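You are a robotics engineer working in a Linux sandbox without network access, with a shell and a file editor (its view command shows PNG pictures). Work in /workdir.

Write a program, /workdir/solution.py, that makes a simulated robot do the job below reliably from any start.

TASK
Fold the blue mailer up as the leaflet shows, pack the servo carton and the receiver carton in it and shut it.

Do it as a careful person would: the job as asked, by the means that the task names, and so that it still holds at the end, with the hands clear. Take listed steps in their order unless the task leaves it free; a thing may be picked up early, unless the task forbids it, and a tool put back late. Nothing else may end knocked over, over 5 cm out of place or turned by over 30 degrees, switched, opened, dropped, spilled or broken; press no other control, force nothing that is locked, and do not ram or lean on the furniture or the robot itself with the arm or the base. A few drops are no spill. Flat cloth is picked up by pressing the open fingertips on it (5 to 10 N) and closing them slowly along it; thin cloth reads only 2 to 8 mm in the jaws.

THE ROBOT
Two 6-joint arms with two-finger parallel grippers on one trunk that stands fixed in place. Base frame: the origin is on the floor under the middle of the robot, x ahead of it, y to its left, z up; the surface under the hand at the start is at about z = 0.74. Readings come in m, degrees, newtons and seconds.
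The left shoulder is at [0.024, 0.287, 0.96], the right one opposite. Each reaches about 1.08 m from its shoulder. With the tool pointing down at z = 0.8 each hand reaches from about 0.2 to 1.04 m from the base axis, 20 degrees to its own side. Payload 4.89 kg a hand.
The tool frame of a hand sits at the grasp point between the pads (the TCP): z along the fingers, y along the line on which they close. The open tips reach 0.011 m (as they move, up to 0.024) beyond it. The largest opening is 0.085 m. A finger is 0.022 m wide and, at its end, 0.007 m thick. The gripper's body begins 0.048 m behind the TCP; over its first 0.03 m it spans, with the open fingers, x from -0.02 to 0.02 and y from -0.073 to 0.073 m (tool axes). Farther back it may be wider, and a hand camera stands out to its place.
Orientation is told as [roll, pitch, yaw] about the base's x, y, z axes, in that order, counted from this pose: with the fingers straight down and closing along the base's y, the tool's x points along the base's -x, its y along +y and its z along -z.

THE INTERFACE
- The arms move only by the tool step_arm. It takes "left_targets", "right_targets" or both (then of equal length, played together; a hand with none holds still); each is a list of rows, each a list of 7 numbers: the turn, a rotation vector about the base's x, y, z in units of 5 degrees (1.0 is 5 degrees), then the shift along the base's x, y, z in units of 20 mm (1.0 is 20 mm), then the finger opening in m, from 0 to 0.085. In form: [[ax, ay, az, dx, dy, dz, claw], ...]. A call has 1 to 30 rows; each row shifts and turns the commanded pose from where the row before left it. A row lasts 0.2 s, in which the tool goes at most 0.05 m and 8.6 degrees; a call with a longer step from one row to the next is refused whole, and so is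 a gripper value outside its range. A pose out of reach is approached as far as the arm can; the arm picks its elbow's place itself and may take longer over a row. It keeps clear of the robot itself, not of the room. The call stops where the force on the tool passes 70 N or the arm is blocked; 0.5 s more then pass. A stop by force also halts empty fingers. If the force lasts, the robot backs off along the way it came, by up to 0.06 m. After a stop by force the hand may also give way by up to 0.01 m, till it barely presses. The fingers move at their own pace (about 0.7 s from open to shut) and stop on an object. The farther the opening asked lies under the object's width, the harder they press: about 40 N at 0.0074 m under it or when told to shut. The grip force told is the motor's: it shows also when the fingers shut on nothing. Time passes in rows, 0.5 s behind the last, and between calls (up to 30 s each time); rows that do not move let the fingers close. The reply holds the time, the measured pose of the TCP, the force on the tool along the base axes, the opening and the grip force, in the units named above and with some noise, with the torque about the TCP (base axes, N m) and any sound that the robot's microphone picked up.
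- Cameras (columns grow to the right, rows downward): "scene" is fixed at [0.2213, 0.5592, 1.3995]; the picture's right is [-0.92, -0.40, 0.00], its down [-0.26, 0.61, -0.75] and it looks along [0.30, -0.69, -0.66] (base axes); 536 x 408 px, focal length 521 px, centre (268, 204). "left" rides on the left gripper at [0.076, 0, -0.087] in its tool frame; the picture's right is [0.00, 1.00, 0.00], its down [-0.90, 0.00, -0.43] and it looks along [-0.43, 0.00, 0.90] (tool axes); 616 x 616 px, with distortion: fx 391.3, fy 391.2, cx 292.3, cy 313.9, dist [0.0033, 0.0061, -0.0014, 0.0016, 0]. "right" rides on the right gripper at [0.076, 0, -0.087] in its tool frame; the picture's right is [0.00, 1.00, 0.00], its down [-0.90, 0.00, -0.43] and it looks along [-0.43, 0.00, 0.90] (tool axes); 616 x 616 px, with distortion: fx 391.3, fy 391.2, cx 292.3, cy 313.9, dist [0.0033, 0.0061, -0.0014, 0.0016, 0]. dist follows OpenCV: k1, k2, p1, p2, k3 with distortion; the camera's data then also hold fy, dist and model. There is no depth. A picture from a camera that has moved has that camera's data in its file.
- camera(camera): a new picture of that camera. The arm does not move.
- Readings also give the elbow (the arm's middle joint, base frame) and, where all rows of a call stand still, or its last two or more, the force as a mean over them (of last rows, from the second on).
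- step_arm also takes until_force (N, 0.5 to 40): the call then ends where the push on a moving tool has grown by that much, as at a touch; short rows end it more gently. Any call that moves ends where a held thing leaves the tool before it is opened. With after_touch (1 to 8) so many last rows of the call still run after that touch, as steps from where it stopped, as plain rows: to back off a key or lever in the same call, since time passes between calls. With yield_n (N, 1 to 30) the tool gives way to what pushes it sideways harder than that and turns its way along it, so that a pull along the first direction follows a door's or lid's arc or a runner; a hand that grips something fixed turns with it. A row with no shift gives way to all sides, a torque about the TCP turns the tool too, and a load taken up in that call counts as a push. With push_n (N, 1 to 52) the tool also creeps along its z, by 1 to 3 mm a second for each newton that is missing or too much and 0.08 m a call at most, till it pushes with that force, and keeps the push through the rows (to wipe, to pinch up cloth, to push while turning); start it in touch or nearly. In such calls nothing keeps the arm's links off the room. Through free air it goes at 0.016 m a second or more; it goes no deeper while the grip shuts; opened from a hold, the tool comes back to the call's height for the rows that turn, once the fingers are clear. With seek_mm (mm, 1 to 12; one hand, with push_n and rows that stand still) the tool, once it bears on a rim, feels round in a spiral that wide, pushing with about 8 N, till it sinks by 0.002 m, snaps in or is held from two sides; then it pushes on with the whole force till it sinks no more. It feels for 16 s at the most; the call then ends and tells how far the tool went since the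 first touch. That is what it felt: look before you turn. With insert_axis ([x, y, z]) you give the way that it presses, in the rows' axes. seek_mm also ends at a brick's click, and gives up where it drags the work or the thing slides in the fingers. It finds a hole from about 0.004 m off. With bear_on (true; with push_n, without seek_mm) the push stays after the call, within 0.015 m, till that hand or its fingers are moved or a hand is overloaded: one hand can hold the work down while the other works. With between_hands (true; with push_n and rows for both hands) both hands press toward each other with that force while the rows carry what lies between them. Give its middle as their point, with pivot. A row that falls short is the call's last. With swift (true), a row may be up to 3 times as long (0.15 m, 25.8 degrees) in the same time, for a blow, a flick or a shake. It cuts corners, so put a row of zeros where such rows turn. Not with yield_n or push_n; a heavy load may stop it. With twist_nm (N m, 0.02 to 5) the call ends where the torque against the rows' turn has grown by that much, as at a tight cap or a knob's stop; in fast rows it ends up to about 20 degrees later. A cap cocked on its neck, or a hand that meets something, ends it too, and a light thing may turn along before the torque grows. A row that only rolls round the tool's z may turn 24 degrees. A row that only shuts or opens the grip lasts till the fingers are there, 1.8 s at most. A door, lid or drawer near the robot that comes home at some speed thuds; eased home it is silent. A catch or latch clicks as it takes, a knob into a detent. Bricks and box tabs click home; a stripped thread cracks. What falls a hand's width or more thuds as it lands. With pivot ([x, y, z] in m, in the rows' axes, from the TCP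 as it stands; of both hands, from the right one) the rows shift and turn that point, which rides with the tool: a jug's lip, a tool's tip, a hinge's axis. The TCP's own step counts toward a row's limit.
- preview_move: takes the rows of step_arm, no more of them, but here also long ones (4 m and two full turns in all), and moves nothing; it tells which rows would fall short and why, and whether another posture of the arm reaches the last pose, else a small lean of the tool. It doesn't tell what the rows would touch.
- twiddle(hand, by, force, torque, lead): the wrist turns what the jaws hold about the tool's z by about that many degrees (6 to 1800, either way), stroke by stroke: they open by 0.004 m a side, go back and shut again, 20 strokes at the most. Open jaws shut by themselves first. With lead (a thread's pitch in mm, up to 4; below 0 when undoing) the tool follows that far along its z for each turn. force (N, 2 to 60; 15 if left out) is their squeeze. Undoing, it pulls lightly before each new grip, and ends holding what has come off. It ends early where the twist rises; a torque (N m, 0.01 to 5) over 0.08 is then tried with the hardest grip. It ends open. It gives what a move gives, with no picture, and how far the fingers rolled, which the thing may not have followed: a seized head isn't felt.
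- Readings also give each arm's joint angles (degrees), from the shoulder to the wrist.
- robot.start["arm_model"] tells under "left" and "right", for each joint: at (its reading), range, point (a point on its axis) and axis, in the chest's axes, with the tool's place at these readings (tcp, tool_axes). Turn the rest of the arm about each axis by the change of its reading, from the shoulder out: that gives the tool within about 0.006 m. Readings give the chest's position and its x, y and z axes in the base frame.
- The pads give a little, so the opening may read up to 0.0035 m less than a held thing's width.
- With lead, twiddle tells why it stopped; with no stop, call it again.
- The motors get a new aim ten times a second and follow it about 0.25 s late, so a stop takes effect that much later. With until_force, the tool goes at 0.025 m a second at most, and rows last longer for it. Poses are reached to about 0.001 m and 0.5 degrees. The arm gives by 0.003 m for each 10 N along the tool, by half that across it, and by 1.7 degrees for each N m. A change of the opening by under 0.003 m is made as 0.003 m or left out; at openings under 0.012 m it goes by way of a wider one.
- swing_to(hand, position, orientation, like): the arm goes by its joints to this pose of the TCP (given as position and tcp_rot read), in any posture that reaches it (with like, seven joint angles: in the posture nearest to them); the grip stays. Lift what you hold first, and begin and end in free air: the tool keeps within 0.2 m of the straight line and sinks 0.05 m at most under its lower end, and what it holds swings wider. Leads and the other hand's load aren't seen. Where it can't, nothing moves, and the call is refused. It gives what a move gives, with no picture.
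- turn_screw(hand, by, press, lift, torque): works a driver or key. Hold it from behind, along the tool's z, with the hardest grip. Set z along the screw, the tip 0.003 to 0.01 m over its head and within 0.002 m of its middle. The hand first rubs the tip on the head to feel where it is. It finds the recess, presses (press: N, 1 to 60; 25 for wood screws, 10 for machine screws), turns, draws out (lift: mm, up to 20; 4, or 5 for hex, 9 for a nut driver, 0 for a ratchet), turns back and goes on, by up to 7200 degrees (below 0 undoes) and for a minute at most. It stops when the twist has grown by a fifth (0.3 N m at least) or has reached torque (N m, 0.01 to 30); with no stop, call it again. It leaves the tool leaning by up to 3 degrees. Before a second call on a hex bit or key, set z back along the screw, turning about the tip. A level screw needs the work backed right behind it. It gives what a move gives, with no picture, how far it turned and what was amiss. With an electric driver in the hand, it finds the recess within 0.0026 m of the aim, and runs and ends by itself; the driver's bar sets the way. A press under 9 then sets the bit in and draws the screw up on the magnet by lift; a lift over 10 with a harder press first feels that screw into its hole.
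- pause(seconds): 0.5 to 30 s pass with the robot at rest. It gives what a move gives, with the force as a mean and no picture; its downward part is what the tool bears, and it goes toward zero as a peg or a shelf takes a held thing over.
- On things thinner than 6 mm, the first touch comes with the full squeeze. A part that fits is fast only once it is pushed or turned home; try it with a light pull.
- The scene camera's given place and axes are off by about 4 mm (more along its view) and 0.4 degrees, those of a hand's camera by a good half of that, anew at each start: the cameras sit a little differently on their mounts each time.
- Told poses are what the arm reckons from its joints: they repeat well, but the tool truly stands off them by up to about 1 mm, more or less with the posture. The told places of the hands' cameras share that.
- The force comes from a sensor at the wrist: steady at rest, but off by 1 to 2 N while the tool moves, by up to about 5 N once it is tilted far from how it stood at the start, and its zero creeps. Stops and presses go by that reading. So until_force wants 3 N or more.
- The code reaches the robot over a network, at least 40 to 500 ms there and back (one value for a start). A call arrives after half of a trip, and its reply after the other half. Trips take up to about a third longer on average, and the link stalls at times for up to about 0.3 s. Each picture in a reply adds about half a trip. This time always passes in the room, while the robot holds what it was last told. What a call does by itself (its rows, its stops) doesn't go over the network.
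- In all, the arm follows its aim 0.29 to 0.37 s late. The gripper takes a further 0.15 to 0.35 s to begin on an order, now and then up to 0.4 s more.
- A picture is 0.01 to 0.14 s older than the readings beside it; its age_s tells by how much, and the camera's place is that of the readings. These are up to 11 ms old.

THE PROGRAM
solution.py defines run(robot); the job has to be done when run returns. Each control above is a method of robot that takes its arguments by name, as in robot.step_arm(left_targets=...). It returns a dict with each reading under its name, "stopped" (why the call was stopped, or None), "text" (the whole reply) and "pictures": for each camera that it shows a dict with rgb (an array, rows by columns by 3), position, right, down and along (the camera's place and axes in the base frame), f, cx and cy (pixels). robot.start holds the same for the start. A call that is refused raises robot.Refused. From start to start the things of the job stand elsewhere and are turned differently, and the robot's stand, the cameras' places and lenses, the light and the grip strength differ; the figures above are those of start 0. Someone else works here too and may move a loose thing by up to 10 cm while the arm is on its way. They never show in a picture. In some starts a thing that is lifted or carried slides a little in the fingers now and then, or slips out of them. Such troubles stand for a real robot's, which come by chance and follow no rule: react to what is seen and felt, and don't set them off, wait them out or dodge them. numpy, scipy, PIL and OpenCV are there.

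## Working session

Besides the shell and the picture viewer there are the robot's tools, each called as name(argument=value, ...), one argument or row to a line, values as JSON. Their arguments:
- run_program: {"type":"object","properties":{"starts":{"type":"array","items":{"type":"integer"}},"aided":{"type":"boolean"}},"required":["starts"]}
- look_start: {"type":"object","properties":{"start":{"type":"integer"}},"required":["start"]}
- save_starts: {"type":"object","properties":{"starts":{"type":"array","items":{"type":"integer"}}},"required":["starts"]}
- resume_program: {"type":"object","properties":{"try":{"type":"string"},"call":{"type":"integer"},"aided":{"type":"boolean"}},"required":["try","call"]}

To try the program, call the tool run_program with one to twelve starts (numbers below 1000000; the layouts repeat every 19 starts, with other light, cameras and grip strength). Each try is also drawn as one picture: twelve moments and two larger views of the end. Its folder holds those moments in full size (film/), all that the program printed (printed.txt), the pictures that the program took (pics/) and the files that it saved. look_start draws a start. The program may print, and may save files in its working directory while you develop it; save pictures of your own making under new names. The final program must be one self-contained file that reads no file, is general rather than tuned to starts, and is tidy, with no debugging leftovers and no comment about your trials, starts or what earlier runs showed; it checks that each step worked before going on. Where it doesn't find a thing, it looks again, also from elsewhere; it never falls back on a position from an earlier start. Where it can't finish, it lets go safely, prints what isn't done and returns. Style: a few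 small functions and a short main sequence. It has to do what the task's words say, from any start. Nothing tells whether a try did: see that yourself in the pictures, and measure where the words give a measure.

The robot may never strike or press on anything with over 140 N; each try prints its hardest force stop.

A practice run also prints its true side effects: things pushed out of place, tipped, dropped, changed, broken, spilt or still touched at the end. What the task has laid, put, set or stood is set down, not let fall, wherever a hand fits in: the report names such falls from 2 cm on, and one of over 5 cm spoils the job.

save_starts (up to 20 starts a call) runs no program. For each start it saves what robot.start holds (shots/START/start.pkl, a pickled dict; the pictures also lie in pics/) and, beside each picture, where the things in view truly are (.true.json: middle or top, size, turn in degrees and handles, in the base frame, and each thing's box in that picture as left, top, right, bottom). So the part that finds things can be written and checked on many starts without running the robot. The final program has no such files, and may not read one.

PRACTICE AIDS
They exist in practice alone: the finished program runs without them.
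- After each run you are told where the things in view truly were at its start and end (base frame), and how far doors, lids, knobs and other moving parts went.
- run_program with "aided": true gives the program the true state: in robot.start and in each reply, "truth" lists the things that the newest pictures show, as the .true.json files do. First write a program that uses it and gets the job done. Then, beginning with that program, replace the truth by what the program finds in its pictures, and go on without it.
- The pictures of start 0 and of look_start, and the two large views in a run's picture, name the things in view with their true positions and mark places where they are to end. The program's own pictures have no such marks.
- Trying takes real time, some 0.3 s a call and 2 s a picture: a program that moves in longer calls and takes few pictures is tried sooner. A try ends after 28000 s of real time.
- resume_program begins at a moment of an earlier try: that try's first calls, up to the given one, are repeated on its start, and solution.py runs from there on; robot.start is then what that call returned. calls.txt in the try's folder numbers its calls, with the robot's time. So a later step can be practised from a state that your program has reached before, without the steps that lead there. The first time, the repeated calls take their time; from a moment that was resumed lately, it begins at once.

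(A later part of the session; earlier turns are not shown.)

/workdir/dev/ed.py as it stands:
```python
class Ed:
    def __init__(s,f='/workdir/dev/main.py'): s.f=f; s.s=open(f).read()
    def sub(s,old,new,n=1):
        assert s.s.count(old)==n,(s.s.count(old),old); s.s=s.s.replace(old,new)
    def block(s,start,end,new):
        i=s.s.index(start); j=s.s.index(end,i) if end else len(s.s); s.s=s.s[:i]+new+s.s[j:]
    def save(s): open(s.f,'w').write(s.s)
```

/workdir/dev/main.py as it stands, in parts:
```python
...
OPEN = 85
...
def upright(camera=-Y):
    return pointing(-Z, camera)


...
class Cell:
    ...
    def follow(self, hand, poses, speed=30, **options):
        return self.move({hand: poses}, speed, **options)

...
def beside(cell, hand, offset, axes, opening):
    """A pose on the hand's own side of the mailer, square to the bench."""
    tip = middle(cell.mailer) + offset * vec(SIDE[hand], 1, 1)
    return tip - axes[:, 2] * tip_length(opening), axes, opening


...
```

run_program(
  starts=[0,4,6,3,12,13],
  aided=true,
)

```text
start 0: the program ran to its end; ended at 37 s after 19 calls; force stops 0; side effects: none; picture: runs/048_start0/film.png
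truly, at the start (base frame, m): blue mailer middle [0.491, -0.07, 0.741], turned 157.0 degrees; servo carton middle [0.455, 0.192, 0.749], turned -44.0 degrees; blue mailer inside top [0.489, -0.073, 0.743], turned 157.0 degrees; receiver carton middle [0.545, -0.372, 0.748], turned 70.0 degrees; blue mailer left lid wing middle [0.524, -0.274, 0.741], turned to 0.0 degrees (shut 90.0, open 0.0); blue mailer tuck flap middle [0.39, -0.306, 0.741], turned to -0.0 degrees (shut 90.0, open 0.0); blue mailer lid middle [0.423, -0.23, 0.741], turned to -0.0 degrees (shut 90.0, open 0.0); blue mailer left back ear middle [0.567, -0.197, 0.741], turned to 0.0 degrees (shut 90.0, open 0.0); blue mailer back wall middle [0.456, -0.151, 0.741], turned to -0.0 degrees (shut 90.0, open 0.0); blue mailer front wall middle [0.525, 0.011, 0.741], turned to 0.0 degrees (shut 90.0, open 0.0); blue mailer right front ear middle [0.415, 0.057, 0.741], turned to -0.0 degrees (shut 90.0, open 0.0); blue mailer left wall top middle [0.643, -0.134, 0.741], turned to 0.0 degrees (shut 90.0, open 0.0); blue mailer left outer wall middle [0.611, -0.121, 0.741], turned to -0.0 degrees (shut 90.0, open 0.0); blue mailer left inner wall middle [0.674, -0.148, 0.741], turned to 0.0 degrees (shut 90.0, open 0.0); blue mailer right lid wing middle [0.321, -0.187, 0.741], turned to 0.0 degrees (shut 90.0, open 0.0); blue mailer left front ear middle [0.635, -0.037, 0.741], turned to -0.0 degrees (shut 90.0, open 0.0)
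truly, at the end (base frame, m): blue mailer middle [0.491, -0.07, 0.741], turned 157.0 degrees; servo carton middle [0.455, 0.192, 0.749], turned -44.0 degrees; blue mailer inside top [0.489, -0.073, 0.743], turned 157.0 degrees; receiver carton middle [0.545, -0.372, 0.748], turned 70.0 degrees; blue mailer front wall middle [0.525, 0.011, 0.741], turned to 0.0 degrees (shut 90.0, open 0.0); blue mailer back wall middle [0.456, -0.151, 0.741], turned to -0.0 degrees (shut 90.0, open 0.0); blue mailer left outer wall middle [0.611, -0.121, 0.741], turned to -0.0 degrees (shut 90.0, open 0.0); blue mailer right outer wall middle [0.371, -0.019, 0.741], turned to -0.0 degrees (shut 90.0, open 0.0); blue mailer left front ear middle [0.635, -0.037, 0.741], turned to -0.0 degrees (shut 90.0, open 0.0); blue mailer left back ear middle [0.567, -0.197, 0.741], turned to 0.0 degrees (shut 90.0, open 0.0); blue mailer right front ear middle [0.415, 0.057, 0.741], turned to -0.0 degrees (shut 90.0, open 0.0); blue mailer right back ear middle [0.347, -0.103, 0.741], turned to 0.0 degrees (shut 90.0, open 0.0); blue mailer left wall top middle [0.643, -0.134, 0.741], turned to 0.0 degrees (shut 90.0, open 0.0); blue mailer right wall top middle [0.339, -0.005, 0.741], turned to 0.0 degrees (shut 90.0, open 0.0); blue mailer lid middle [0.423, -0.23, 0.741], turned to -0.0 degrees (shut 90.0, open 0.0); blue mailer left inner wall middle [0.674, -0.148, 0.741], turned to 0.0 degrees (shut 90.0, open 0.0)
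truly, parts that move: blue mailer left lid wing turns from 90 (shut) to 0 (open) degrees: 0 at the start, 0 to 0 on the way, 0 at the end; blue mailer tuck flap turns from 90 (shut) to 0 (open) degrees: -0 at the start, -0 to -0 on the way, -0 at the end; blue mailer lid turns from 90 (shut) to 0 (open) degrees: -0 at the start, -0 to -0 on the way, -0 at the end; blue mailer left back ear turns from 90 (shut) to 0 (open) degrees: 0 at the start, 0 to 0 on the way, 0 at the end; blue mailer back wall turns from 90 (shut) to 0 (open) degrees: -0 at the start, -0 to -0 on the way, -0 at the end; blue mailer front wall turns from 90 (shut) to 0 (open) degrees: 0 at the start, 0 to 0 on the way, 0 at the end; blue mailer right front ear turns from 90 (shut) to 0 (open) degrees: -0 at the start, -0 to -0 on the way, -0 at the end; blue mailer left wall top turns from 90 (shut) to 0 (open) degrees: 0 at the start, 0 to 0 on the way, 0 at the end

start 4: the program ran to its end; ended at 40 s after 19 calls; force stops 0; side effects: none; picture: runs/048_start4/film.png
truly, at the start (base frame, m): blue mailer middle [0.4, -0.068, 0.741], turned -67.0 degrees; servo carton middle [0.429, 0.238, 0.749], turned 56.0 degrees; blue mailer inside top [0.404, -0.067, 0.743], turned -67.0 degrees; receiver carton middle [0.375, -0.463, 0.748], turned -168.0 degrees; blue mailer tuck flap middle [0.638, 0.031, 0.741], turned to -0.0 degrees (shut 90.0, open 0.0); blue mailer lid middle [0.561, -0.001, 0.741], turned to -0.0 degrees (shut 90.0, open 0.0); blue mailer left lid wing middle [0.519, 0.101, 0.741], turned to 0.0 degrees (shut 90.0, open 0.0); leaflet middle [0.855, -0.048, 0.873], turned -87.0 degrees; blue mailer right inner wall middle [0.477, -0.252,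 0.741], turned to 0.0 degrees (shut 90.0, open 0.0); blue mailer right lid wing middle [0.604, -0.102, 0.741], turned to 0.0 degrees (shut 90.0, open 0.0); blue mailer back wall middle [0.482, -0.034, 0.741], turned to -0.0 degrees (shut 90.0, open 0.0); blue mailer left back ear middle [0.434, 0.076, 0.741], turned to 0.0 degrees (shut 90.0, open 0.0); blue mailer right wall top middle [0.464, -0.22, 0.741], turned to 0.0 degrees (shut 90.0, open 0.0); blue mailer right outer wall middle [0.45, -0.188, 0.741], turned to -0.0 degrees (shut 90.0, open 0.0); blue mailer right back ear middle [0.526, -0.145, 0.741], turned to 0.0 degrees (shut 90.0, open 0.0); blue mailer right front ear middle [0.367, -0.212, 0.741], turned to -0.0 degrees (shut 90.0, open 0.0)
truly, at the end (base frame, m): blue mailer middle [0.4, -0.068, 0.741], turned -67.0 degrees; servo carton middle [0.429, 0.238, 0.749], turned 56.0 degrees; blue mailer inside top [0.404, -0.067, 0.743], turned -67.0 degrees; receiver carton middle [0.375, -0.463, 0.748], turned -168.0 degrees; blue mailer front wall middle [0.319, -0.102, 0.741], turned to 0.0 degrees (shut 90.0, open 0.0); blue mailer back wall middle [0.482, -0.034, 0.741], turned to -0.0 degrees (shut 90.0, open 0.0); blue mailer right outer wall middle [0.45, -0.188, 0.741], turned to -0.0 degrees (shut 90.0, open 0.0); blue mailer left outer wall middle [0.35, 0.052, 0.741], turned to -0.0 degrees (shut 90.0, open 0.0); blue mailer right front ear middle [0.367, -0.212, 0.741], turned to -0.0 degrees (shut 90.0, open 0.0); blue mailer left front ear middle [0.274, 0.009, 0.741], turned to -0.0 degrees (shut 90.0, open 0.0); blue mailer right back ear middle [0.526, -0.145, 0.741], turned to 0.0 degrees (shut 90.0, open 0.0); blue mailer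 left back ear middle [0.434, 0.076, 0.741], turned to 0.0 degrees (shut 90.0, open 0.0); blue mailer right wall top middle [0.464, -0.22, 0.741], turned to 0.0 degrees (shut 90.0, open 0.0); blue mailer left wall top middle [0.337, 0.084, 0.741], turned to 0.0 degrees (shut 90.0, open 0.0); blue mailer lid middle [0.561, -0.001, 0.741], turned to -0.0 degrees (shut 90.0, open 0.0); blue mailer right inner wall middle [0.477, -0.252, 0.741], turned to 0.0 degrees (shut 90.0, open 0.0)
truly, parts that move: blue mailer tuck flap turns from 90 (shut) to 0 (open) degrees: -0 at the start, -0 to -0 on the way, -0 at the end; blue mailer lid turns from 90 (shut) to 0 (open) degrees: -0 at the start, -0 to -0 on the way, -0 at the end; blue mailer left lid wing turns from 90 (shut) to 0 (open) degrees: 0 at the start, 0 to 0 on the way, 0 at the end; blue mailer right inner wall turns from 90 (shut) to 0 (open) degrees: 0 at the start, 0 to 0 on the way, 0 at the end; blue mailer right lid wing turns from 90 (shut) to 0 (open) degrees: 0 at the start, 0 to 0 on the way, 0 at the end; blue mailer back wall turns from 90 (shut) to 0 (open) degrees: -0 at the start, -0 to -0 on the way, -0 at the end; blue mailer left back ear turns from 90 (shut) to 0 (open) degrees: 0 at the start, 0 to 0 on the way, 0 at the end; blue mailer right wall top turns from 90 (shut) to 0 (open) degrees: 0 at the start, 0 to 0 on the way, 0 at the end

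start 6: the program ran to its end; ended at 35 s after 19 calls; force stops 0; side effects: none; picture: runs/048_start6/film.png
truly, at the start (base frame, m): blue mailer middle [0.429, 0.05, 0.741], turned -94.0 degrees; servo carton middle [0.518, 0.378, 0.749], turned -176.0 degrees; blue mailer inside top [0.433, 0.05, 0.743], turned -94.0 degrees; receiver carton middle [0.582, -0.183, 0.748], turned 18.0 degrees; blue mailer right lid wing middle [0.596, -0.072, 0.741], turned to 0.0 degrees (shut 90.0, open 0.0); blue mailer right back ear middle [0.507, -0.076, 0.741], turned to 0.0 degrees (shut 90.0, open 0.0); blue mailer lid middle [0.603, 0.038, 0.741], turned to -0.0 degrees (shut 90.0, open 0.0); blue mailer left inner wall middle [0.443, 0.249, 0.741], turned to 0.0 degrees (shut 90.0, open 0.0); blue mailer tuck flap middle [0.686, 0.032, 0.741], turned to -0.0 degrees (shut 90.0, open 0.0); blue mailer right wall top middle [0.418, -0.114, 0.741], turned to 0.0 degrees (shut 90.0, open 0.0); blue mailer left wall top middle [0.441, 0.215, 0.741], turned to 0.0 degrees (shut 90.0, open 0.0); blue mailer right inner wall middle [0.415, -0.149, 0.741], turned to 0.0 degrees (shut 90.0, open 0.0); blue mailer right outer wall middle [0.42, -0.08, 0.741], turned to -0.0 degrees (shut 90.0, open 0.0); blue mailer back wall middle [0.517, 0.044, 0.741], turned to -0.0 degrees (shut 90.0, open 0.0); blue mailer left back ear middle [0.524, 0.164, 0.741], turned to 0.0 degrees (shut 90.0, open 0.0); blue mailer left outer wall middle [0.438, 0.18, 0.741], turned to -0.0 degrees (shut 90.0, open 0.0)
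truly, at the end (base frame, m): blue mailer middle [0.429, 0.05, 0.741], turned -94.0 degrees; servo carton middle [0.518, 0.378, 0.749], turned -176.0 degrees; blue mailer inside top [0.433, 0.05, 0.743], turned -94.0 degrees; receiver carton middle [0.582, -0.183, 0.748], turned 18.0 degrees; blue mailer front wall middle [0.342, 0.056, 0.741], turned to 0.0 degrees (shut 90.0, open 0.0); blue mailer back wall middle [0.517, 0.044, 0.741], turned to -0.0 degrees (shut 90.0, open 0.0); blue mailer left outer wall middle [0.438, 0.18, 0.741], turned to -0.0 degrees (shut 90.0, open 0.0); blue mailer right outer wall middle [0.42, -0.08, 0.741], turned to -0.0 degrees (shut 90.0, open 0.0); blue mailer left front ear middle [0.351, 0.176, 0.741], turned to -0.0 degrees (shut 90.0, open 0.0); blue mailer left back ear middle [0.524, 0.164, 0.741], turned to 0.0 degrees (shut 90.0, open 0.0); blue mailer right front ear middle [0.334, -0.064, 0.741], turned to -0.0 degrees (shut 90.0, open 0.0); blue mailer right back ear middle [0.507, -0.076, 0.741], turned to 0.0 degrees (shut 90.0, open 0.0); blue mailer left wall top middle [0.441, 0.215, 0.741], turned to 0.0 degrees (shut 90.0, open 0.0); blue mailer right wall top middle [0.418, -0.114, 0.741], turned to 0.0 degrees (shut 90.0, open 0.0); blue mailer lid middle [0.603, 0.038, 0.741], turned to -0.0 degrees (shut 90.0, open 0.0); blue mailer left inner wall middle [0.443, 0.249, 0.741], turned to 0.0 degrees (shut 90.0, open 0.0)
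truly, parts that move: blue mailer right lid wing turns from 90 (shut) to 0 (open) degrees: 0 at the start, 0 to 0 on the way, 0 at the end; blue mailer right back ear turns from 90 (shut) to 0 (open) degrees: 0 at the start, 0 to 0 on the way, 0 at the end; blue mailer lid turns from 90 (shut) to 0 (open) degrees: -0 at the start, -0 to -0 on the way, -0 at the end; blue mailer left inner wall turns from 90 (shut) to 0 (open) degrees: 0 at the start, 0 to 0 on the way, 0 at the end; blue mailer tuck flap turns from 90 (shut) to 0 (open) degrees: -0 at the start, -0 to -0 on the way, -0 at the end; blue mailer right wall top turns from 90 (shut) to 0 (open) degrees: 0 at the start, 0 to 0 on the way, 0 at the end; blue mailer left wall top turns from 90 (shut) to 0 (open) degrees: 0 at the start, 0 to 0 on the way, 0 at the end; blue mailer right inner wall turns from 90 (shut) to 0 (open) degrees: 0 at the start, 0 to 0 on the way, 0 at the end

start 3: the program ran to its end; ended at 35 s after 19 calls; force stops 0; side effects: none; picture: runs/048_start3/film.png
truly, at the start (base frame, m): blue mailer middle [0.494, 0.077, 0.741], turned 134.0 degrees; servo carton middle [0.555, 0.32, 0.749], turned 166.0 degrees; blue mailer inside top [0.491, 0.074, 0.743], turned 134.0 degrees; receiver carton middle [0.386, -0.308, 0.748], turned -56.0 degrees; blue mailer front wall middle [0.557, 0.138, 0.741], turned to 0.0 degrees (shut 90.0, open 0.0); blue mailer right front ear middle [0.474, 0.223, 0.741], turned to -0.0 degrees (shut 90.0, open 0.0); blue mailer left inner wall middle [0.631, -0.067, 0.741], turned to 0.0 degrees (shut 90.0, open 0.0); blue mailer left front ear middle [0.639, 0.05, 0.741], turned to -0.0 degrees (shut 90.0, open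 0.0); blue mailer left wall top middle [0.608, -0.042, 0.741], turned to 0.0 degrees (shut 90.0, open 0.0); blue mailer left back ear middle [0.514, -0.07, 0.741], turned to 0.0 degrees (shut 90.0, open 0.0); blue mailer right outer wall middle [0.404, 0.171, 0.741], turned to -0.0 degrees (shut 90.0, open 0.0); blue mailer left lid wing middle [0.444, -0.124, 0.741], turned to 0.0 degrees (shut 90.0, open 0.0); blue mailer left outer wall middle [0.584, -0.017, 0.741], turned to -0.0 degrees (shut 90.0, open 0.0); leaflet middle [0.885, -0.039, 0.873], turned -98.0 degrees; blue mailer right wall top middle [0.38, 0.196, 0.741], turned to 0.0 degrees (shut 90.0, open 0.0); blue mailer right inner wall middle [0.356, 0.221, 0.741], turned to 0.0 degrees (shut 90.0, open 0.0)
truly, at the end (base frame, m): blue mailer middle [0.494, 0.077, 0.741], turned 134.0 degrees; servo carton middle [0.555, 0.32, 0.749], turned 166.0 degrees; blue mailer inside top [0.491, 0.074, 0.743], turned 134.0 degrees; receiver carton middle [0.386, -0.308, 0.748], turned -56.0 degrees; blue mailer back wall middle [0.43, 0.016, 0.741], turned to -0.0 degrees (shut 90.0, open 0.0); blue mailer front wall middle [0.557, 0.138, 0.741], turned to 0.0 degrees (shut 90.0, open 0.0); blue mailer right outer wall middle [0.404, 0.171, 0.741], turned to -0.0 degrees (shut 90.0, open 0.0); blue mailer left outer wall middle [0.584, -0.017, 0.741], turned to -0.0 degrees (shut 90.0, open 0.0); blue mailer right back ear middle [0.348, 0.104, 0.741], turned to 0.0 degrees (shut 90.0, open 0.0); blue mailer right front ear middle [0.474, 0.223, 0.741], turned to -0.0 degrees (shut 90.0, open 0.0); blue mailer left back ear middle [0.514, -0.07, 0.741], turned to 0.0 degrees (shut 90.0, open 0.0); blue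 mailer left front ear middle [0.639, 0.05, 0.741], turned to -0.0 degrees (shut 90.0, open 0.0); blue mailer right wall top middle [0.38, 0.196, 0.741], turned to 0.0 degrees (shut 90.0, open 0.0); blue mailer left wall top middle [0.608, -0.042, 0.741], turned to 0.0 degrees (shut 90.0, open 0.0); blue mailer lid middle [0.368, -0.044, 0.741], turned to -0.0 degrees (shut 90.0, open 0.0); blue mailer right inner wall middle [0.356, 0.221, 0.741], turned to 0.0 degrees (shut 90.0, open 0.0)
truly, parts that move: blue mailer front wall turns from 90 (shut) to 0 (open) degrees: 0 at the start, 0 to 0 on the way, 0 at the end; blue mailer right front ear turns from 90 (shut) to 0 (open) degrees: -0 at the start, -0 to -0 on the way, -0 at the end; blue mailer left inner wall turns from 90 (shut) to 0 (open) degrees: 0 at the start, 0 to 0 on the way, 0 at the end; blue mailer left front ear turns from 90 (shut) to 0 (open) degrees: -0 at the start, -0 to -0 on the way, -0 at the end; blue mailer left wall top turns from 90 (shut) to 0 (open) degrees: 0 at the start, 0 to 0 on the way, 0 at the end; blue mailer left back ear turns from 90 (shut) to 0 (open) degrees: 0 at the start, 0 to 0 on the way, 0 at the end; blue mailer right outer wall turns from 90 (shut) to 0 (open) degrees: -0 at the start, -0 to -0 on the way, -0 at the end; blue mailer left lid wing turns from 90 (shut) to 0 (open) degrees: 0 at the start, 0 to 0 on the way, 0 at the end

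start 12: the program ran to its end; ended at 34 s after 19 calls; force stops 0; side effects: none; picture: runs/048_start12/film.png
truly, at the start (base frame, m): blue mailer middle [0.438, -0.043, 0.741], turned -65.0 degrees; servo carton middle [0.627, 0.241, 0.749], turned -18.0 degrees; blue mailer inside top [0.442, -0.042, 0.743], turned -65.0 degrees; receiver carton middle [0.425, -0.39, 0.748], turned -144.0 degrees; blue mailer right inner wall middle [0.521, -0.224, 0.741], turned to 0.0 degrees (shut 90.0, open 0.0); blue mailer right wall top middle [0.507, -0.193, 0.741], turned to 0.0 degrees (shut 90.0, open 0.0); blue mailer right outer wall middle [0.492, -0.162, 0.741], turned to -0.0 degrees (shut 90.0, open 0.0); blue mailer right front ear middle [0.409, -0.189, 0.741], turned to -0.0 degrees (shut 90.0, open 0.0); blue mailer left lid wing middle [0.55, 0.13, 0.741], turned to 0.0 degrees (shut 90.0, open 0.0); blue mailer tuck flap middle [0.671, 0.064, 0.741], turned to -0.0 degrees (shut 90.0, open 0.0); blue mailer lid middle [0.596, 0.03, 0.741], turned to -0.0 degrees (shut 90.0, open 0.0); blue mailer right back ear middle [0.567, -0.116, 0.741], turned to 0.0 degrees (shut 90.0, open 0.0); blue mailer left back ear middle [0.466, 0.102, 0.741], turned to 0.0 degrees (shut 90.0, open 0.0); blue mailer back wall middle [0.518, -0.007, 0.741], turned to -0.0 degrees (shut 90.0, open 0.0); blue mailer right lid wing middle [0.643, -0.07, 0.741], turned to 0.0 degrees (shut 90.0, open 0.0); leaflet middle [0.886, -0.031, 0.873], turned -94.0 degrees
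truly, at the end (base frame, m): blue mailer middle [0.438, -0.043, 0.741], turned -65.0 degrees; servo carton middle [0.627, 0.241, 0.749], turned -18.0 degrees; blue mailer inside top [0.442, -0.042, 0.743], turned -65.0 degrees; receiver carton middle [0.425, -0.39, 0.748], turned -144.0 degrees; blue mailer front wall middle [0.358, -0.08, 0.741], turned to 0.0 degrees (shut 90.0, open 0.0); blue mailer back wall middle [0.518, -0.007, 0.741], turned to -0.0 degrees (shut 90.0, open 0.0); blue mailer left outer wall middle [0.383, 0.075, 0.741], turned to -0.0 degrees (shut 90.0, open 0.0); blue mailer right outer wall middle [0.492, -0.162, 0.741], turned to -0.0 degrees (shut 90.0, open 0.0); blue mailer left front ear middle [0.309, 0.029, 0.741], turned to -0.0 degrees (shut 90.0, open 0.0); blue mailer right front ear middle [0.409, -0.189, 0.741], turned to -0.0 degrees (shut 90.0, open 0.0); blue mailer left back ear middle [0.466, 0.102, 0.741], turned to 0.0 degrees (shut 90.0, open 0.0); blue mailer right back ear middle [0.567, -0.116, 0.741], turned to 0.0 degrees (shut 90.0, open 0.0); blue mailer left wall top middle [0.369, 0.106, 0.741], turned to 0.0 degrees (shut 90.0, open 0.0); blue mailer right wall top middle [0.507, -0.193, 0.741], turned to 0.0 degrees (shut 90.0, open 0.0); blue mailer lid middle [0.596, 0.03, 0.741], turned to -0.0 degrees (shut 90.0, open 0.0); blue mailer left inner wall middle [0.354, 0.137, 0.741], turned to 0.0 degrees (shut 90.0, open 0.0)
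truly, parts that move: blue mailer right inner wall turns from 90 (shut) to 0 (open) degrees: 0 at the start, 0 to 0 on the way, 0 at the end; blue mailer right wall top turns from 90 (shut) to 0 (open) degrees: 0 at the start, 0 to 0 on the way, 0 at the end; blue mailer right outer wall turns from 90 (shut) to 0 (open) degrees: -0 at the start, -0 to -0 on the way, -0 at the end; blue mailer right front ear turns from 90 (shut) to 0 (open) degrees: -0 at the start, -0 to -0 on the way, -0 at the end; blue mailer left lid wing turns from 90 (shut) to 0 (open) degrees: 0 at the start, 0 to 0 on the way, 0 at the end; blue mailer tuck flap turns from 90 (shut) to 0 (open) degrees: -0 at the start, -0 to -0 on the way, -0 at the end; blue mailer lid turns from 90 (shut) to 0 (open) degrees: -0 at the start, -0 to -0 on the way, -0 at the end; blue mailer right back ear turns from 90 (shut) to 0 (open) degrees: 0 at the start, 0 to 0 on the way, 0 at the end

start 13: the program ran to its end; ended at 40 s after 19 calls; force stops 0; side effects: none; picture: runs/048_start13/film.png
truly, at the start (base frame, m): blue mailer middle [0.513, -0.116, 0.741], turned 122.0 degrees; servo carton middle [0.643, 0.345, 0.749], turned 121.0 degrees; blue mailer inside top [0.509, -0.118, 0.743], turned 122.0 degrees; receiver carton middle [0.641, -0.372, 0.748], turned 153.0 degrees; blue mailer right front ear middle [0.524, 0.032, 0.741], turned to -0.0 degrees (shut 90.0, open 0.0); blue mailer left inner wall middle [0.617, -0.286, 0.741], turned to 0.0 degrees (shut 90.0, open 0.0); blue mailer left wall top middle [0.599, -0.256, 0.741], turned to 0.0 degrees (shut 90.0, open 0.0); blue mailer left outer wall middle [0.581, -0.227, 0.741], turned to -0.0 degrees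 (shut 90.0, open 0.0); blue mailer left back ear middle [0.502, -0.264, 0.741], turned to 0.0 degrees (shut 90.0, open 0.0); blue mailer right wall top middle [0.426, 0.024, 0.741], turned to 0.0 degrees (shut 90.0, open 0.0); blue mailer right inner wall middle [0.408, 0.054, 0.741], turned to 0.0 degrees (shut 90.0, open 0.0); blue mailer right outer wall middle [0.445, -0.005, 0.741], turned to -0.0 degrees (shut 90.0, open 0.0); blue mailer left front ear middle [0.65, -0.173, 0.741], turned to -0.0 degrees (shut 90.0, open 0.0); blue mailer front wall middle [0.588, -0.07, 0.741], turned to 0.0 degrees (shut 90.0, open 0.0); blue mailer left lid wing middle [0.422, -0.302, 0.741], turned to 0.0 degrees (shut 90.0, open 0.0); leaflet middle [0.855, 0.118, 0.873], turned -75.0 degrees
truly, at the end (base frame, m): blue mailer middle [0.513, -0.116, 0.741], turned 122.0 degrees; servo carton middle [0.643, 0.345, 0.749], turned 121.0 degrees; blue mailer inside top [0.509, -0.118, 0.743], turned 122.0 degrees; receiver carton middle [0.641, -0.372, 0.748], turned 153.0 degrees; blue mailer back wall middle [0.438, -0.162, 0.741], turned to -0.0 degrees (shut 90.0, open 0.0); blue mailer front wall middle [0.588, -0.07, 0.741], turned to 0.0 degrees (shut 90.0, open 0.0); blue mailer left outer wall middle [0.581, -0.227, 0.741], turned to -0.0 degrees (shut 90.0, open 0.0); blue mailer right outer wall middle [0.445, -0.005, 0.741], turned to -0.0 degrees (shut 90.0, open 0.0); blue mailer left back ear middle [0.502, -0.264, 0.741], turned to 0.0 degrees (shut 90.0, open 0.0); blue mailer left front ear middle [0.65, -0.173, 0.741], turned to -0.0 degrees (shut 90.0, open 0.0); blue mailer right back ear middle [0.376, -0.059, 0.741], turned to 0.0 degrees (shut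 90.0, open 0.0); blue mailer right front ear middle [0.524, 0.032, 0.741], turned to -0.0 degrees (shut 90.0, open 0.0); blue mailer left wall top middle [0.599, -0.256, 0.741], turned to 0.0 degrees (shut 90.0, open 0.0); blue mailer right wall top middle [0.426, 0.024, 0.741], turned to 0.0 degrees (shut 90.0, open 0.0); blue mailer lid middle [0.364, -0.208, 0.741], turned to -0.0 degrees (shut 90.0, open 0.0); blue mailer left inner wall middle [0.617, -0.286, 0.741], turned to 0.0 degrees (shut 90.0, open 0.0)
truly, parts that move: blue mailer right front ear turns from 90 (shut) to 0 (open) degrees: -0 at the start, -0 to -0 on the way, -0 at the end; blue mailer left inner wall turns from 90 (shut) to 0 (open) degrees: 0 at the start, 0 to 0 on the way, 0 at the end; blue mailer left wall top turns from 90 (shut) to 0 (open) degrees: 0 at the start, 0 to 0 on the way, 0 at the end; blue mailer left outer wall turns from 90 (shut) to 0 (open) degrees: -0 at the start, -0 to -0 on the way, -0 at the end; blue mailer left back ear turns from 90 (shut) to 0 (open) degrees: 0 at the start, 0 to 0 on the way, 0 at the end; blue mailer right wall top turns from 90 (shut) to 0 (open) degrees: 0 at the start, 0 to 0 on the way, 0 at the end; blue mailer right inner wall turns from 90 (shut) to 0 (open) degrees: 0 at the start, 0 to 0 on the way, 0 at the end; blue mailer right outer wall turns from 90 (shut) to 0 (open) degrees: -0 at the start, -0 to -0 on the way, -0 at the end
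```

```bash
cd /workdir; for r in runs/048*; do echo "## $r"; grep -E "Trouble|EXC|^   #" $r/log.txt | grep -v "click" | cut -c1-200 | head -8; grep -E "look\[" $r/log.txt | tail -1 | cut -c1-200; done
```

```text
## runs/048_start0
   #19 take_stock>calibrate ['right hand out of reach, approached as far as the arm can: row 17 (row 17: joint 6 at its end (1 is at the shoulder); short by 0.001 m and 7.0 degrees)']
!! #19 Trouble a pose is out of reach in move
EXC Trouble('a pose is out of reach') [('take_stock', 571), ('attempt', 464), ('<lambda>', 571), ('calibrate', 552), ('follow', 386), ('move', 378)]
## runs/048_start12
   #19 take_stock>calibrate ['right hand out of reach, approached as far as the arm can: row 18 (row 18: joint 6 at its end (1 is at the shoulder); short by 0.001 m and 7.0 degrees)']
!! #19 Trouble a pose is out of reach in move
EXC Trouble('a pose is out of reach') [('take_stock', 571), ('attempt', 464), ('<lambda>', 571), ('calibrate', 552), ('follow', 386), ('move', 378)]
## runs/048_start13
   #19 take_stock>calibrate ['right hand out of reach, approached as far as the arm can: row 16 (row 16: joint 6 at its end (1 is at the shoulder); short by 0.001 m and 6.0 degrees)']
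!! #19 Trouble a pose is out of reach in move
EXC Trouble('a pose is out of reach') [('take_stock', 571), ('attempt', 464), ('<lambda>', 571), ('calibrate', 552), ('follow', 386), ('move', 378)]
## runs/048_start3
   #19 take_stock>calibrate ['right hand out of reach, approached as far as the arm can: row 19 (row 19: joint 6 at its end (1 is at the shoulder); short by 0.001 m and 7.0 degrees)']
!! #19 Trouble a pose is out of reach in move
EXC Trouble('a pose is out of reach') [('take_stock', 571), ('attempt', 464), ('<lambda>', 571), ('calibrate', 552), ('follow', 386), ('move', 378)]
## runs/048_start4
   #19 take_stock>calibrate ['right hand out of reach, approached as far as the arm can: row 18 (row 18: joint 6 at its end (1 is at the shoulder); short by 0.001 m and 7.0 degrees)']
!! #19 Trouble a pose is out of reach in move
EXC Trouble('a pose is out of reach') [('take_stock', 571), ('attempt', 464), ('<lambda>', 571), ('calibrate', 552), ('follow', 386), ('move', 378)]
## runs/048_start6
   #19 take_stock>calibrate ['right hand out of reach, approached as far as the arm can: row 19 (row 19: joint 6 at its end (1 is at the shoulder); short by 0.001 m and 6.0 degrees)']
!! #19 Trouble a pose is out of reach in move
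EXC Trouble('a pose is out of reach') [('take_stock', 571), ('attempt', 464), ('<lambda>', 571), ('calibrate', 552), ('follow', 386), ('move', 378)]
```

```bash
cd /workdir/dev; python - <<'E'
from ed import Ed
e=Ed()
e.sub('''            cell.follow(hand, [beside(cell, hand, offset, axes, OPEN)] * 3, speed=40)
''','''            cell.follow(hand, [beside(cell, hand, offset, a, OPEN) for a in (upright(), axes, axes, axes)], 40)
''')
e.save()
E
```

```text
(no output)
```

run_program(
  starts=[4,13],
  aided=true,
)

```text
start 4: the program ran to its end; ended at 1033 s after 444 calls; force stops 0; side effects: none; picture: runs/049_start4/film.png
truly, at the start (base frame, m): blue mailer middle [0.4, -0.068, 0.741], turned -67.0 degrees; servo carton middle [0.429, 0.238, 0.749], turned 56.0 degrees; blue mailer inside top [0.404, -0.067, 0.743], turned -67.0 degrees; receiver carton middle [0.375, -0.463, 0.748], turned -168.0 degrees; blue mailer tuck flap middle [0.638, 0.031, 0.741], turned to -0.0 degrees (shut 90.0, open 0.0); blue mailer lid middle [0.561, -0.001, 0.741], turned to -0.0 degrees (shut 90.0, open 0.0); blue mailer left lid wing middle [0.519, 0.101, 0.741], turned to 0.0 degrees (shut 90.0, open 0.0); leaflet middle [0.855, -0.048, 0.873], turned -87.0 degrees; blue mailer right inner wall middle [0.477, -0.252, 0.741], turned to 0.0 degrees (shut 90.0, open 0.0); blue mailer right lid wing middle [0.604, -0.102, 0.741], turned to 0.0 degrees (shut 90.0, open 0.0); blue mailer back wall middle [0.482, -0.034, 0.741], turned to -0.0 degrees (shut 90.0, open 0.0); blue mailer left back ear middle [0.434, 0.076, 0.741], turned to 0.0 degrees (shut 90.0, open 0.0); blue mailer right wall top middle [0.464, -0.22, 0.741], turned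 to 0.0 degrees (shut 90.0, open 0.0); blue mailer right outer wall middle [0.45, -0.188, 0.741], turned to -0.0 degrees (shut 90.0, open 0.0); blue mailer right back ear middle [0.526, -0.145, 0.741], turned to 0.0 degrees (shut 90.0, open 0.0); blue mailer right front ear middle [0.367, -0.212, 0.741], turned to -0.0 degrees (shut 90.0, open 0.0)
truly, at the end (base frame, m): blue mailer middle [0.48, 0.006, 0.741], turned -87.0 degrees; blue mailer left wall top middle [0.476, 0.101, 0.805], turned to 76.3 degrees (shut 90.0, open 0.0); blue mailer right wall top middle [0.484, -0.089, 0.805], turned to 81.6 degrees (shut 90.0, open 0.0); blue mailer left outer wall middle [0.475, 0.105, 0.773], turned to 89.7 degrees (shut 90.0, open 0.0); blue mailer right outer wall middle [0.484, -0.092, 0.773], turned to 89.6 degrees (shut 90.0, open 0.0); blue mailer right front ear middle [0.452, -0.09, 0.772], turned to 89.5 degrees (shut 90.0, open 0.0); blue mailer left inner wall middle [0.476, 0.098, 0.775], turned to 102.9 degrees (shut 90.0, open 0.0); blue mailer left lid wing middle [0.477, 0.093, 0.779], turned to 90.3 degrees (shut 90.0, open 0.0); blue mailer right inner wall middle [0.484, -0.085, 0.775], turned to 97.7 degrees (shut 90.0, open 0.0); blue mailer right lid wing middle [0.485, -0.08, 0.779], turned to 92.3 degrees (shut 90.0, open 0.0); blue mailer lid middle [0.48, 0.006, 0.803], turned to 90.8 degrees (shut 90.0, open 0.0); blue mailer tuck flap middle [0.426, 0.004, 0.773], turned to 88.8 degrees (shut 90.0, open 0.0); blue mailer front wall middle [0.423, 0.004, 0.773], turned to 89.2 degrees (shut 90.0, open 0.0); blue mailer back wall middle [0.536, 0.009, 0.773], turned to 91.2 degrees (shut 90.0, open 0.0)
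truly, parts that move: blue mailer tuck flap turns from 90 (shut) to 0 (open) degrees: -0 at the start, -0.2 to 111.1 on the way, 88.8 at the end; blue mailer lid turns from 90 (shut) to 0 (open) degrees: -0 at the start, -4.5 to 90.8 on the way, 90.8 at the end; blue mailer left lid wing turns from 90 (shut) to 0 (open) degrees: 0 at the start, 0 to 155.7 on the way, 90.3 at the end; blue mailer right inner wall turns from 90 (shut) to 0 (open) degrees: 0 at the start, -0.1 to 110.1 on the way, 97.7 at the end; blue mailer right lid wing turns from 90 (shut) to 0 (open) degrees: 0 at the start, 0 to 158.2 on the way, 92.3 at the end; blue mailer back wall turns from 90 (shut) to 0 (open) degrees: -0 at the start, -0 to 157.2 on the way, 91.2 at the end; blue mailer left back ear turns from 90 (shut) to 0 (open) degrees: 0 at the start, -60.2 to 149.2 on the way, 89.5 at the end; blue mailer right wall top turns from 90 (shut) to 0 (open) degrees: 0 at the start, -0.1 to 98.5 on the way, 81.6 at the end

start 13: the program ran to its end; ended at 985 s after 400 calls; force stops 1, the hardest at 70 N; side effects: none; picture: runs/049_start13/film.png
truly, at the start (base frame, m): blue mailer middle [0.513, -0.116, 0.741], turned 122.0 degrees; servo carton middle [0.643, 0.345, 0.749], turned 121.0 degrees; blue mailer inside top [0.509, -0.118, 0.743], turned 122.0 degrees; receiver carton middle [0.641, -0.372, 0.748], turned 153.0 degrees; blue mailer right front ear middle [0.524, 0.032, 0.741], turned to -0.0 degrees (shut 90.0, open 0.0); blue mailer left inner wall middle [0.617, -0.286, 0.741], turned to 0.0 degrees (shut 90.0, open 0.0); blue mailer left wall top middle [0.599, -0.256, 0.741], turned to 0.0 degrees (shut 90.0, open 0.0); blue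 mailer left outer wall middle [0.581, -0.227, 0.741], turned to -0.0 degrees (shut 90.0, open 0.0); blue mailer left back ear middle [0.502, -0.264, 0.741], turned to 0.0 degrees (shut 90.0, open 0.0); blue mailer right wall top middle [0.426, 0.024, 0.741], turned to 0.0 degrees (shut 90.0, open 0.0); blue mailer right inner wall middle [0.408, 0.054, 0.741], turned to 0.0 degrees (shut 90.0, open 0.0); blue mailer right outer wall middle [0.445, -0.005, 0.741], turned to -0.0 degrees (shut 90.0, open 0.0); blue mailer left front ear middle [0.65, -0.173, 0.741], turned to -0.0 degrees (shut 90.0, open 0.0); blue mailer front wall middle [0.588, -0.07, 0.741], turned to 0.0 degrees (shut 90.0, open 0.0); blue mailer left lid wing middle [0.422, -0.302, 0.741], turned to 0.0 degrees (shut 90.0, open 0.0); leaflet middle [0.855, 0.118, 0.873], turned -75.0 degrees
truly, at the end (base frame, m): blue mailer middle [0.467, 0.006, 0.741], turned -87.0 degrees; blue mailer left wall top middle [0.462, 0.101, 0.805], turned to 82.3 degrees (shut 90.0, open 0.0); blue mailer right wall top middle [0.472, -0.089, 0.805], turned to 82.2 degrees (shut 90.0, open 0.0); blue mailer left outer wall middle [0.461, 0.105, 0.773], turned to 89.6 degrees (shut 90.0, open 0.0); blue mailer right outer wall middle [0.472, -0.092, 0.773], turned to 89.6 degrees (shut 90.0, open 0.0); blue mailer left inner wall middle [0.462, 0.098, 0.774], turned to 97.0 degrees (shut 90.0, open 0.0); blue mailer right inner wall middle [0.472, -0.085, 0.774], turned to 97.0 degrees (shut 90.0, open 0.0); blue mailer left lid wing middle [0.463, 0.092, 0.779], turned to 93.5 degrees (shut 90.0, open 0.0); blue mailer right lid wing middle [0.472, -0.079, 0.779], turned to 92.9 degrees (shut 90.0, open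 0.0); blue mailer lid middle [0.467, 0.006, 0.802], turned to 91.2 degrees (shut 90.0, open 0.0); blue mailer front wall middle [0.41, 0.003, 0.773], turned to 89.2 degrees (shut 90.0, open 0.0); blue mailer tuck flap middle [0.413, 0.003, 0.772], turned to 88.4 degrees (shut 90.0, open 0.0); blue mailer back wall middle [0.523, 0.009, 0.773], turned to 91.2 degrees (shut 90.0, open 0.0)
truly, parts that move: blue mailer right front ear turns from 90 (shut) to 0 (open) degrees: -0 at the start, -49 to 150.8 on the way, 89.5 at the end; blue mailer left inner wall turns from 90 (shut) to 0 (open) degrees: 0 at the start, 0 to 109.4 on the way, 97 at the end; blue mailer left wall top turns from 90 (shut) to 0 (open) degrees: 0 at the start, 0 to 93.6 on the way, 82.3 at the end; blue mailer left outer wall turns from 90 (shut) to 0 (open) degrees: -0 at the start, -0.2 to 90.4 on the way, 89.6 at the end; blue mailer left back ear turns from 90 (shut) to 0 (open) degrees: 0 at the start, -61.8 to 146.5 on the way, 89.5 at the end; blue mailer right wall top turns from 90 (shut) to 0 (open) degrees: 0 at the start, 0 to 99.2 on the way, 82.2 at the end; blue mailer right inner wall turns from 90 (shut) to 0 (open) degrees: 0 at the start, 0 to 99.1 on the way, 97 at the end; blue mailer right outer wall turns from 90 (shut) to 0 (open) degrees: -0 at the start, -0 to 90.4 on the way, 89.6 at the end
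```

```bash
cd /workdir; cat > dev/sum.sh <<'E'
#!/bin/bash
for r in /workdir/runs/$1*; do echo "## $(basename $r)"; grep -E "Trouble|EXC|^   #" $r/log.txt | grep -v "click" | cut -c1-200 | head -${2:-6}; grep -E "look\[" $r/log.txt | tail -1 | cut -c1-160; done
E
chmod +x dev/sum.sh; dev/sum.sh 049
```

```text
## 049_start13
   #276 lock_side>roll_side ['stopped in row 2 (left hand): the force on the tool passed its limit at 70 N (the readings are from after the stop); the commanded pose is now the measured one']
#400 t985 look[lr] shut (-6,469,3) a0.98 cpu1 err(-0.3,2.2,0.1) front+0 lid+32 back+1 | front=89 lid=91 back=91
## 049_start4
!! #71 Trouble the front wall is not in the fingers in check_wall_held
   #329 carry>carry_carton ['stopped in row 7 (left hand): the held thing left the tool; the commanded pose is now the measured one']
!! #329 Trouble stopped in row 7 (left hand): the held thing left the tool; the commanded pose is now the measured one in move
#444 t1033 look[lr] shut (-7,483,3) a0.98 cpu1 err(-0.7,3.0,-0.3) lid+33 back+2 front+1 | lid=91 back=91 front=89
```

```bash
cd /workdir; grep -E "look\[|edges" runs/049_start4/log.txt | cut -d' ' -f1,3- | sed 's/cpu[0-9]* //; s/|.*//' | cut -c1-130; grep -E "look\[|edges" runs/049_start13/log.txt | cut -d' ' -f3,4,6- | sed 's/cpu[0-9]* //; s/|.*//' | cut -c1-130
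```

```text
edges 755.0 (68.3,401.0,22.8) (-237.7,432.5,0.0) (465.2,378.8,0.0) (2.8,-1.3,-2.5,-0.7,-1.9,-1.0) (-1.6,-3.8,2.4,-3.4,2.1,3.3)
#43 look[lr] raise_walls (68,401,23) a0.99 err(-0.1,1.0,0.2)  
#50 look[r] grab_front_wall (69,401,23) a0.99 err(0.0,1.2,0.3) lid+0 back-0 front+0 
#77 look[lr] raise_walls (67,404,24) a0.99 err(-0.1,0.9,0.1) lid+0 back-0 front+0 
#85 look[r] grab_front_wall (68,404,24) a0.99 err(0.5,0.9,0.2) lid+0 back+0 front+0 
#115 look[l] tip_base (1,399,0) a0.98 err(-0.3,1.6,0.2) lid-0 back-1 front+3 
#134 look[lr] raise_walls (1,470,0) a0.99 err(0.6,1.1,-0.1) lid+1 back+0 front+1 
#141 look[r] hold_side_flap (2,471,-0) a0.99 err(1.8,2.2,-0.2) lid-7 back+5 front+0 
#154 look[lr] raise_walls (-0,469,0) a0.99 err(-0.1,1.3,0.1) lid+3 back-2 front+1 
#161 look[r] hold_side_flap (1,470,0) a0.99 err(0.4,1.3,0.1) lid+1 back-1 front+1 
#172 look[lr] raise_walls (-1,477,2) a0.98 err(-0.4,2.1,-0.0) lid-6 back+3 front-4 
#179 look[l] hold_base (-5,480,4) a0.97 err(1.7,3.1,0.8) lid-34 back+14 front-1 
#194 look[lr] fold_ears (-7,480,4) a0.98 err(-0.6,1.8,0.3) lid-14 back+6 Lbe+5 Lfe+0 front-3 
#202 look[r] hold_base (-6,480,3) a0.99 err(0.1,2.0,-0.0) lid-6 back+4 front-5 
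#217 look[lr] fold_ears (-8,481,4) a0.98 err(-0.6,1.7,0.3) lid-8 back+3 Rbe+4 Rfe+3 front-1 
#225 look[l] hold_base (-7,481,4) a0.99 err(0.8,1.5,0.2) lid-24 back+12 front+1 
#278 look[lr] lock_sides (-8,483,4) a0.97 err(-0.8,2.5,-0.0) lid-15 back+7 Li-2 Lt+2 Lo+3 front+2 
#286 look[r] hold_base (-7,483,4) a0.98 err(0.0,1.9,0.2) lid-9 back+5 front+4 
#320 look[lr] lock_sides (-7,487,4) a0.97 err(-0.4,4.6,0.1) lid-15 Ri-0 back+8 Rt-0 Ro+1 front-2 
#335 look[lr] packed (-7,486,4) a0.97 err(0.2,3.6,0.2) lid-18 back+9 front-1 
#352 look[lr] packed (-7,486,4) a0.95 err(-0.4,4.2,-0.0) lid-19 back+10 front-2 
#370 look[lr] packed (-7,486,4) a0.94 err(-0.3,4.4,0.2) lid-16 back+9 front-1 
#377 look[r] hold_side_wall (-8,487,4) a0.94 err(-1.3,3.9,0.2) lid-7 back+4 front-2 
#391 look[lr] fold_lid_flaps (-8,486,4) a0.94 err(-0.6,3.1,0.2) tuck-6 lid+5 back-2 front-1 
#398 look[l] hold_side_wall (-7,487,4) a0.96 err(-0.4,2.8,0.4) lid+4 back-2 front-0 
#410 look[lr] fold_lid_flaps (-7,488,5) a0.93 err(0.3,3.8,1.6) lid-3 Lw+4 back+4 front-1 
#417 look[r] hold_side_wall (-6,488,4) a0.92 err(0.7,4.4,1.4) lid+3 back+1 front-1 
#429 look[lr] fold_lid_flaps (-7,488,3) a0.93 err(-0.1,3.6,-0.3) lid-16 Rw+7 back+11 front-1 
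#444 look[lr] shut (-7,483,3) a0.98 err(-0.7,3.0,-0.3) lid+33 back+2 front+1 
745.0 (116.7,511.8,-148.6) (369.1,642.7,0.0) (1.6,-2.2,-0.5,-2.4,-1.1,-0.5) (0.7,-3.7,-2.7,-0.1,-1.6,-0.5)
look[lr] raise_walls a0.99 err(0.7,-1.0,-0.2)  
look[l] grab_front_wall a0.99 err(1.0,-1.4,-0.3) front+0 lid+0 back-0 
look[r] tip_base a0.98 err(0.9,0.5,0.0) front+2 lid-0 back-1 
look[lr] raise_walls a0.99 err(0.6,0.9,-0.0) front-0 lid+2 back+0 
look[r] hold_side_flap a0.99 err(2.2,1.8,-0.6) front-0 lid-1 back+6 
look[lr] raise_walls a0.99 err(0.3,0.0,-0.1) front+1 lid+3 back-2 
look[r] hold_side_flap a0.99 err(0.8,0.2,-0.2) front+1 lid+0 back-0 
look[lr] raise_walls a0.98 err(0.8,1.1,0.1) front+0 lid+0 back+0 
look[l] hold_base a0.99 err(0.2,1.3,0.2) front-0 lid-3 back+3 
look[lr] fold_ears a0.98 err(0.5,0.8,0.1) Lbe+5 Lfe-1 front-3 lid-7 back+4 
look[r] hold_base a0.98 err(-0.4,0.9,-0.2) front-3 lid-23 back+11 
look[lr] fold_ears a0.98 err(0.9,0.5,-0.1) Rfe-0 front-0 lid-6 back+3 Rbe+3 
look[l] hold_base a0.98 err(0.3,0.4,-0.0) front+1 lid-7 back+4 
look[lr] lock_sides a0.98 err(1.0,1.2,-0.1) Li+2 Lt-2 Lo+1 front+3 lid-3 back+2 
look[r] hold_base a0.98 err(-1.4,0.6,-0.3) front+6 lid-24 back+11 
look[lr] lock_sides a0.98 err(0.9,2.2,0.1) Rt-1 Ri+0 Ro+2 front-1 lid-4 back+3 
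look[lr] packed a0.97 err(0.7,1.9,-0.1) front-1 lid-3 back+2 
look[lr] packed a0.95 err(0.5,2.0,-0.0) front-1 lid-3 back+2 
look[r] hold_side_wall a0.94 err(-3.0,2.8,0.4) front-1 lid-18 back+8 
look[lr] fold_lid_flaps a0.94 err(-0.0,1.7,0.0) front-1 lid+4 back-2 tuck-6 
look[l] hold_side_wall a0.95 err(0.6,2.0,-0.4) front-0 lid-0 back+1 
look[lr] fold_lid_flaps a0.94 err(0.1,1.7,0.8) front-1 Lw+3 lid-5 back+4 
look[r] hold_side_wall a0.93 err(-0.9,1.7,-0.2) front-1 lid-3 back+2 
look[lr] fold_lid_flaps a0.94 err(0.2,1.6,-0.1) front-1 lid-11 back+8 Rw+5 
look[lr] shut a0.98 err(-0.3,2.2,0.1) front+0 lid+32 back+1 
```

```bash
cd /workdir; awk '/^ #(5[2-9]|6[0-9]|7[0-9]|8[0-9]|9[0-9]) /' runs/049_start4/log.txt | grep -v hold_down | sed 's/ g[0-9]*//; s/grab_front_wall/grab/' | cut -c1-120
```

```text
 #52 meet_edge [l F(-3.2,-1.3,32.1)] r(36.5,-81.8,7.7) F(0.6,-0.0,0.5) o85.2 
 #53 meet_edge [l F(-3.4,-0.9,32.0)] r(36.8,-81.4,2.4) F(0.3,0.5,2.5) o85.2 
 #54 meet_edge [l F(-3.5,-0.6,31.9)] r(36.4,-76.8,2.1) F(0.3,-0.0,3.3) o85.2 
 #55 press [l F(-2.8,-0.4,32.0)] r(36.5,-75.8,2.2) F(-0.7,-6.2,5.0) o85.6 
 #56 press [l F(-3.3,-0.0,31.7)] r(36.5,-75.6,1.9) F(1.4,-11.0,5.6) o85.6 
 #57 press [l F(-3.7,1.4,31.8)] r(36.7,-74.3,1.9) F(0.6,-11.2,3.7) o85.6 
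 #58 press [l F(-3.6,1.8,31.7)] r(36.8,-74.2,1.8) F(1.6,-11.9,5.9) o85.6 
 #59rab_front_wall [l F(-4.4,3.6,31.5)] r(36.2,-63.7,27.4) F(0.6,0.3,-0.2) o85.2 g0 
 #60rab_front_wall [l F(-4.7,3.8,31.8)] r(36.3,-79.3,27.7) F(0.3,0.9,0.2) o85.2 g0 
 #61 meet_edge [l F(-4.4,3.6,31.7)] r(36.7,-81.7,7.7) F(0.6,0.2,0.6) o85.2 
 #62 meet_edge [l F(-4.2,3.3,31.5)] r(36.4,-81.6,2.2) F(-1.3,-0.1,3.4) o85.2 
 #63 meet_edge [l F(-4.2,3.4,31.6)] r(36.2,-76.7,2.1) F(-1.3,-0.7,3.6) o85.2 
 #64 press [l F(-4.4,4.0,31.5)] r(36.6,-73.4,2.3) F(-0.3,0.8,3.2) o85.2 
 #65 press [l F(-4.3,3.8,31.2)] r(36.4,-72.9,2.0) F(1.0,-6.6,4.4) o85.2 
 #66 press [l F(-3.8,3.8,31.4)] r(36.5,-72.8,1.9) F(-0.3,-9.5,5.1) o85.6 
 #67rab_front_wall [l F(-3.5,4.3,31.3)] r(36.6,-40.5,54.2) F(0.3,-0.4,-0.2) o85.2 g0 
 #68rab_front_wall [l F(-3.9,4.1,31.9)] r(36.0,-38.0,55.7) F(0.3,0.2,-0.1) o85.2 g0 
 #69rab_front_wall [l F(-3.0,3.7,31.3)] r(35.9,-29.9,31.6) F(0.4,-0.2,0.5) o85.2 g0 
 #70rab_front_wall [l F(-3.5,4.1,31.2)] r(35.9,-56.3,33.9) F(0.2,0.4,0.0) o0.0 g20 
 #81 press l(-13.4,5.8,5.9) F(-3.2,-2.4,38.0) o0.0 front=2
 #83 mailer_views [l F(-3.4,-2.6,38.1)] r(120.9,-151.4,319.0) F(-0.6,0.1,1.5) o84.8 front=2
 #86rab_front_wall [l F(-2.6,-2.5,37.8)] r(36.3,-79.6,118.2) F(0.7,0.4,0.1) o84.8 g0 front=2
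 #87 meet_edge [l F(-3.0,-1.9,37.4)] r(36.7,-81.1,6.4) F(-0.0,0.4,0.5) o84.8 front=2
 #88 meet_edge [l F(-2.5,-1.7,37.8)] r(37.1,-81.2,1.9) F(1.1,0.2,4.9) o85.6 front=2
 #89 press [l F(-2.6,-1.8,37.8)] r(37.1,-81.2,1.9) F(0.8,0.2,4.7) o85.6 front=2
 #90 press [l F(-2.7,-2.0,37.7)] r(36.6,-80.7,2.4) F(-1.3,0.5,3.2) o85.2 front=2
 #91 meet_edge [l F(-3.2,-1.6,37.6)] r(36.6,-75.9,2.3) F(0.8,-1.3,3.9) o85.2 
 #92 press [l F(-2.7,-1.2,37.4)] r(36.5,-75.7,2.0) F(1.4,-7.2,3.6) o85.2 
 #93 press [l F(-2.5,-0.1,36.9)] r(37.0,-74.9,2.0) F(1.7,-11.2,2.7) o85.6 
 #94 press [l F(-2.6,-0.0,37.2)] r(37.0,-74.9,2.0) F(1.8,-11.1,2.6) o85.6 
 #95 press [l F(-2.6,0.5,36.9)] r(37.1,-74.4,1.9) F(2.0,-10.9,3.0) o85.6 
 #96 press [l F(-2.7,0.8,36.8)] r(37.0,-74.4,1.9) F(4.1,-12.4,3.5) o85.6 
 #97rab_front_wall [l F(-2.7,2.8,36.8)] r(37.5,-68.0,27.0) F(3.9,-11.6,0.3) o85.6 g2 front=25
 #98rab_front_wall [l F(-2.8,2.5,37.1)] r(36.9,-78.9,27.3) F(0.2,0.5,0.5) o84.8 g0 front=6
 #99 meet_edge [l F(-2.7,2.4,36.8)] r(36.6,-81.2,7.0) F(0.3,0.3,0.9) o84.8 front=6
```

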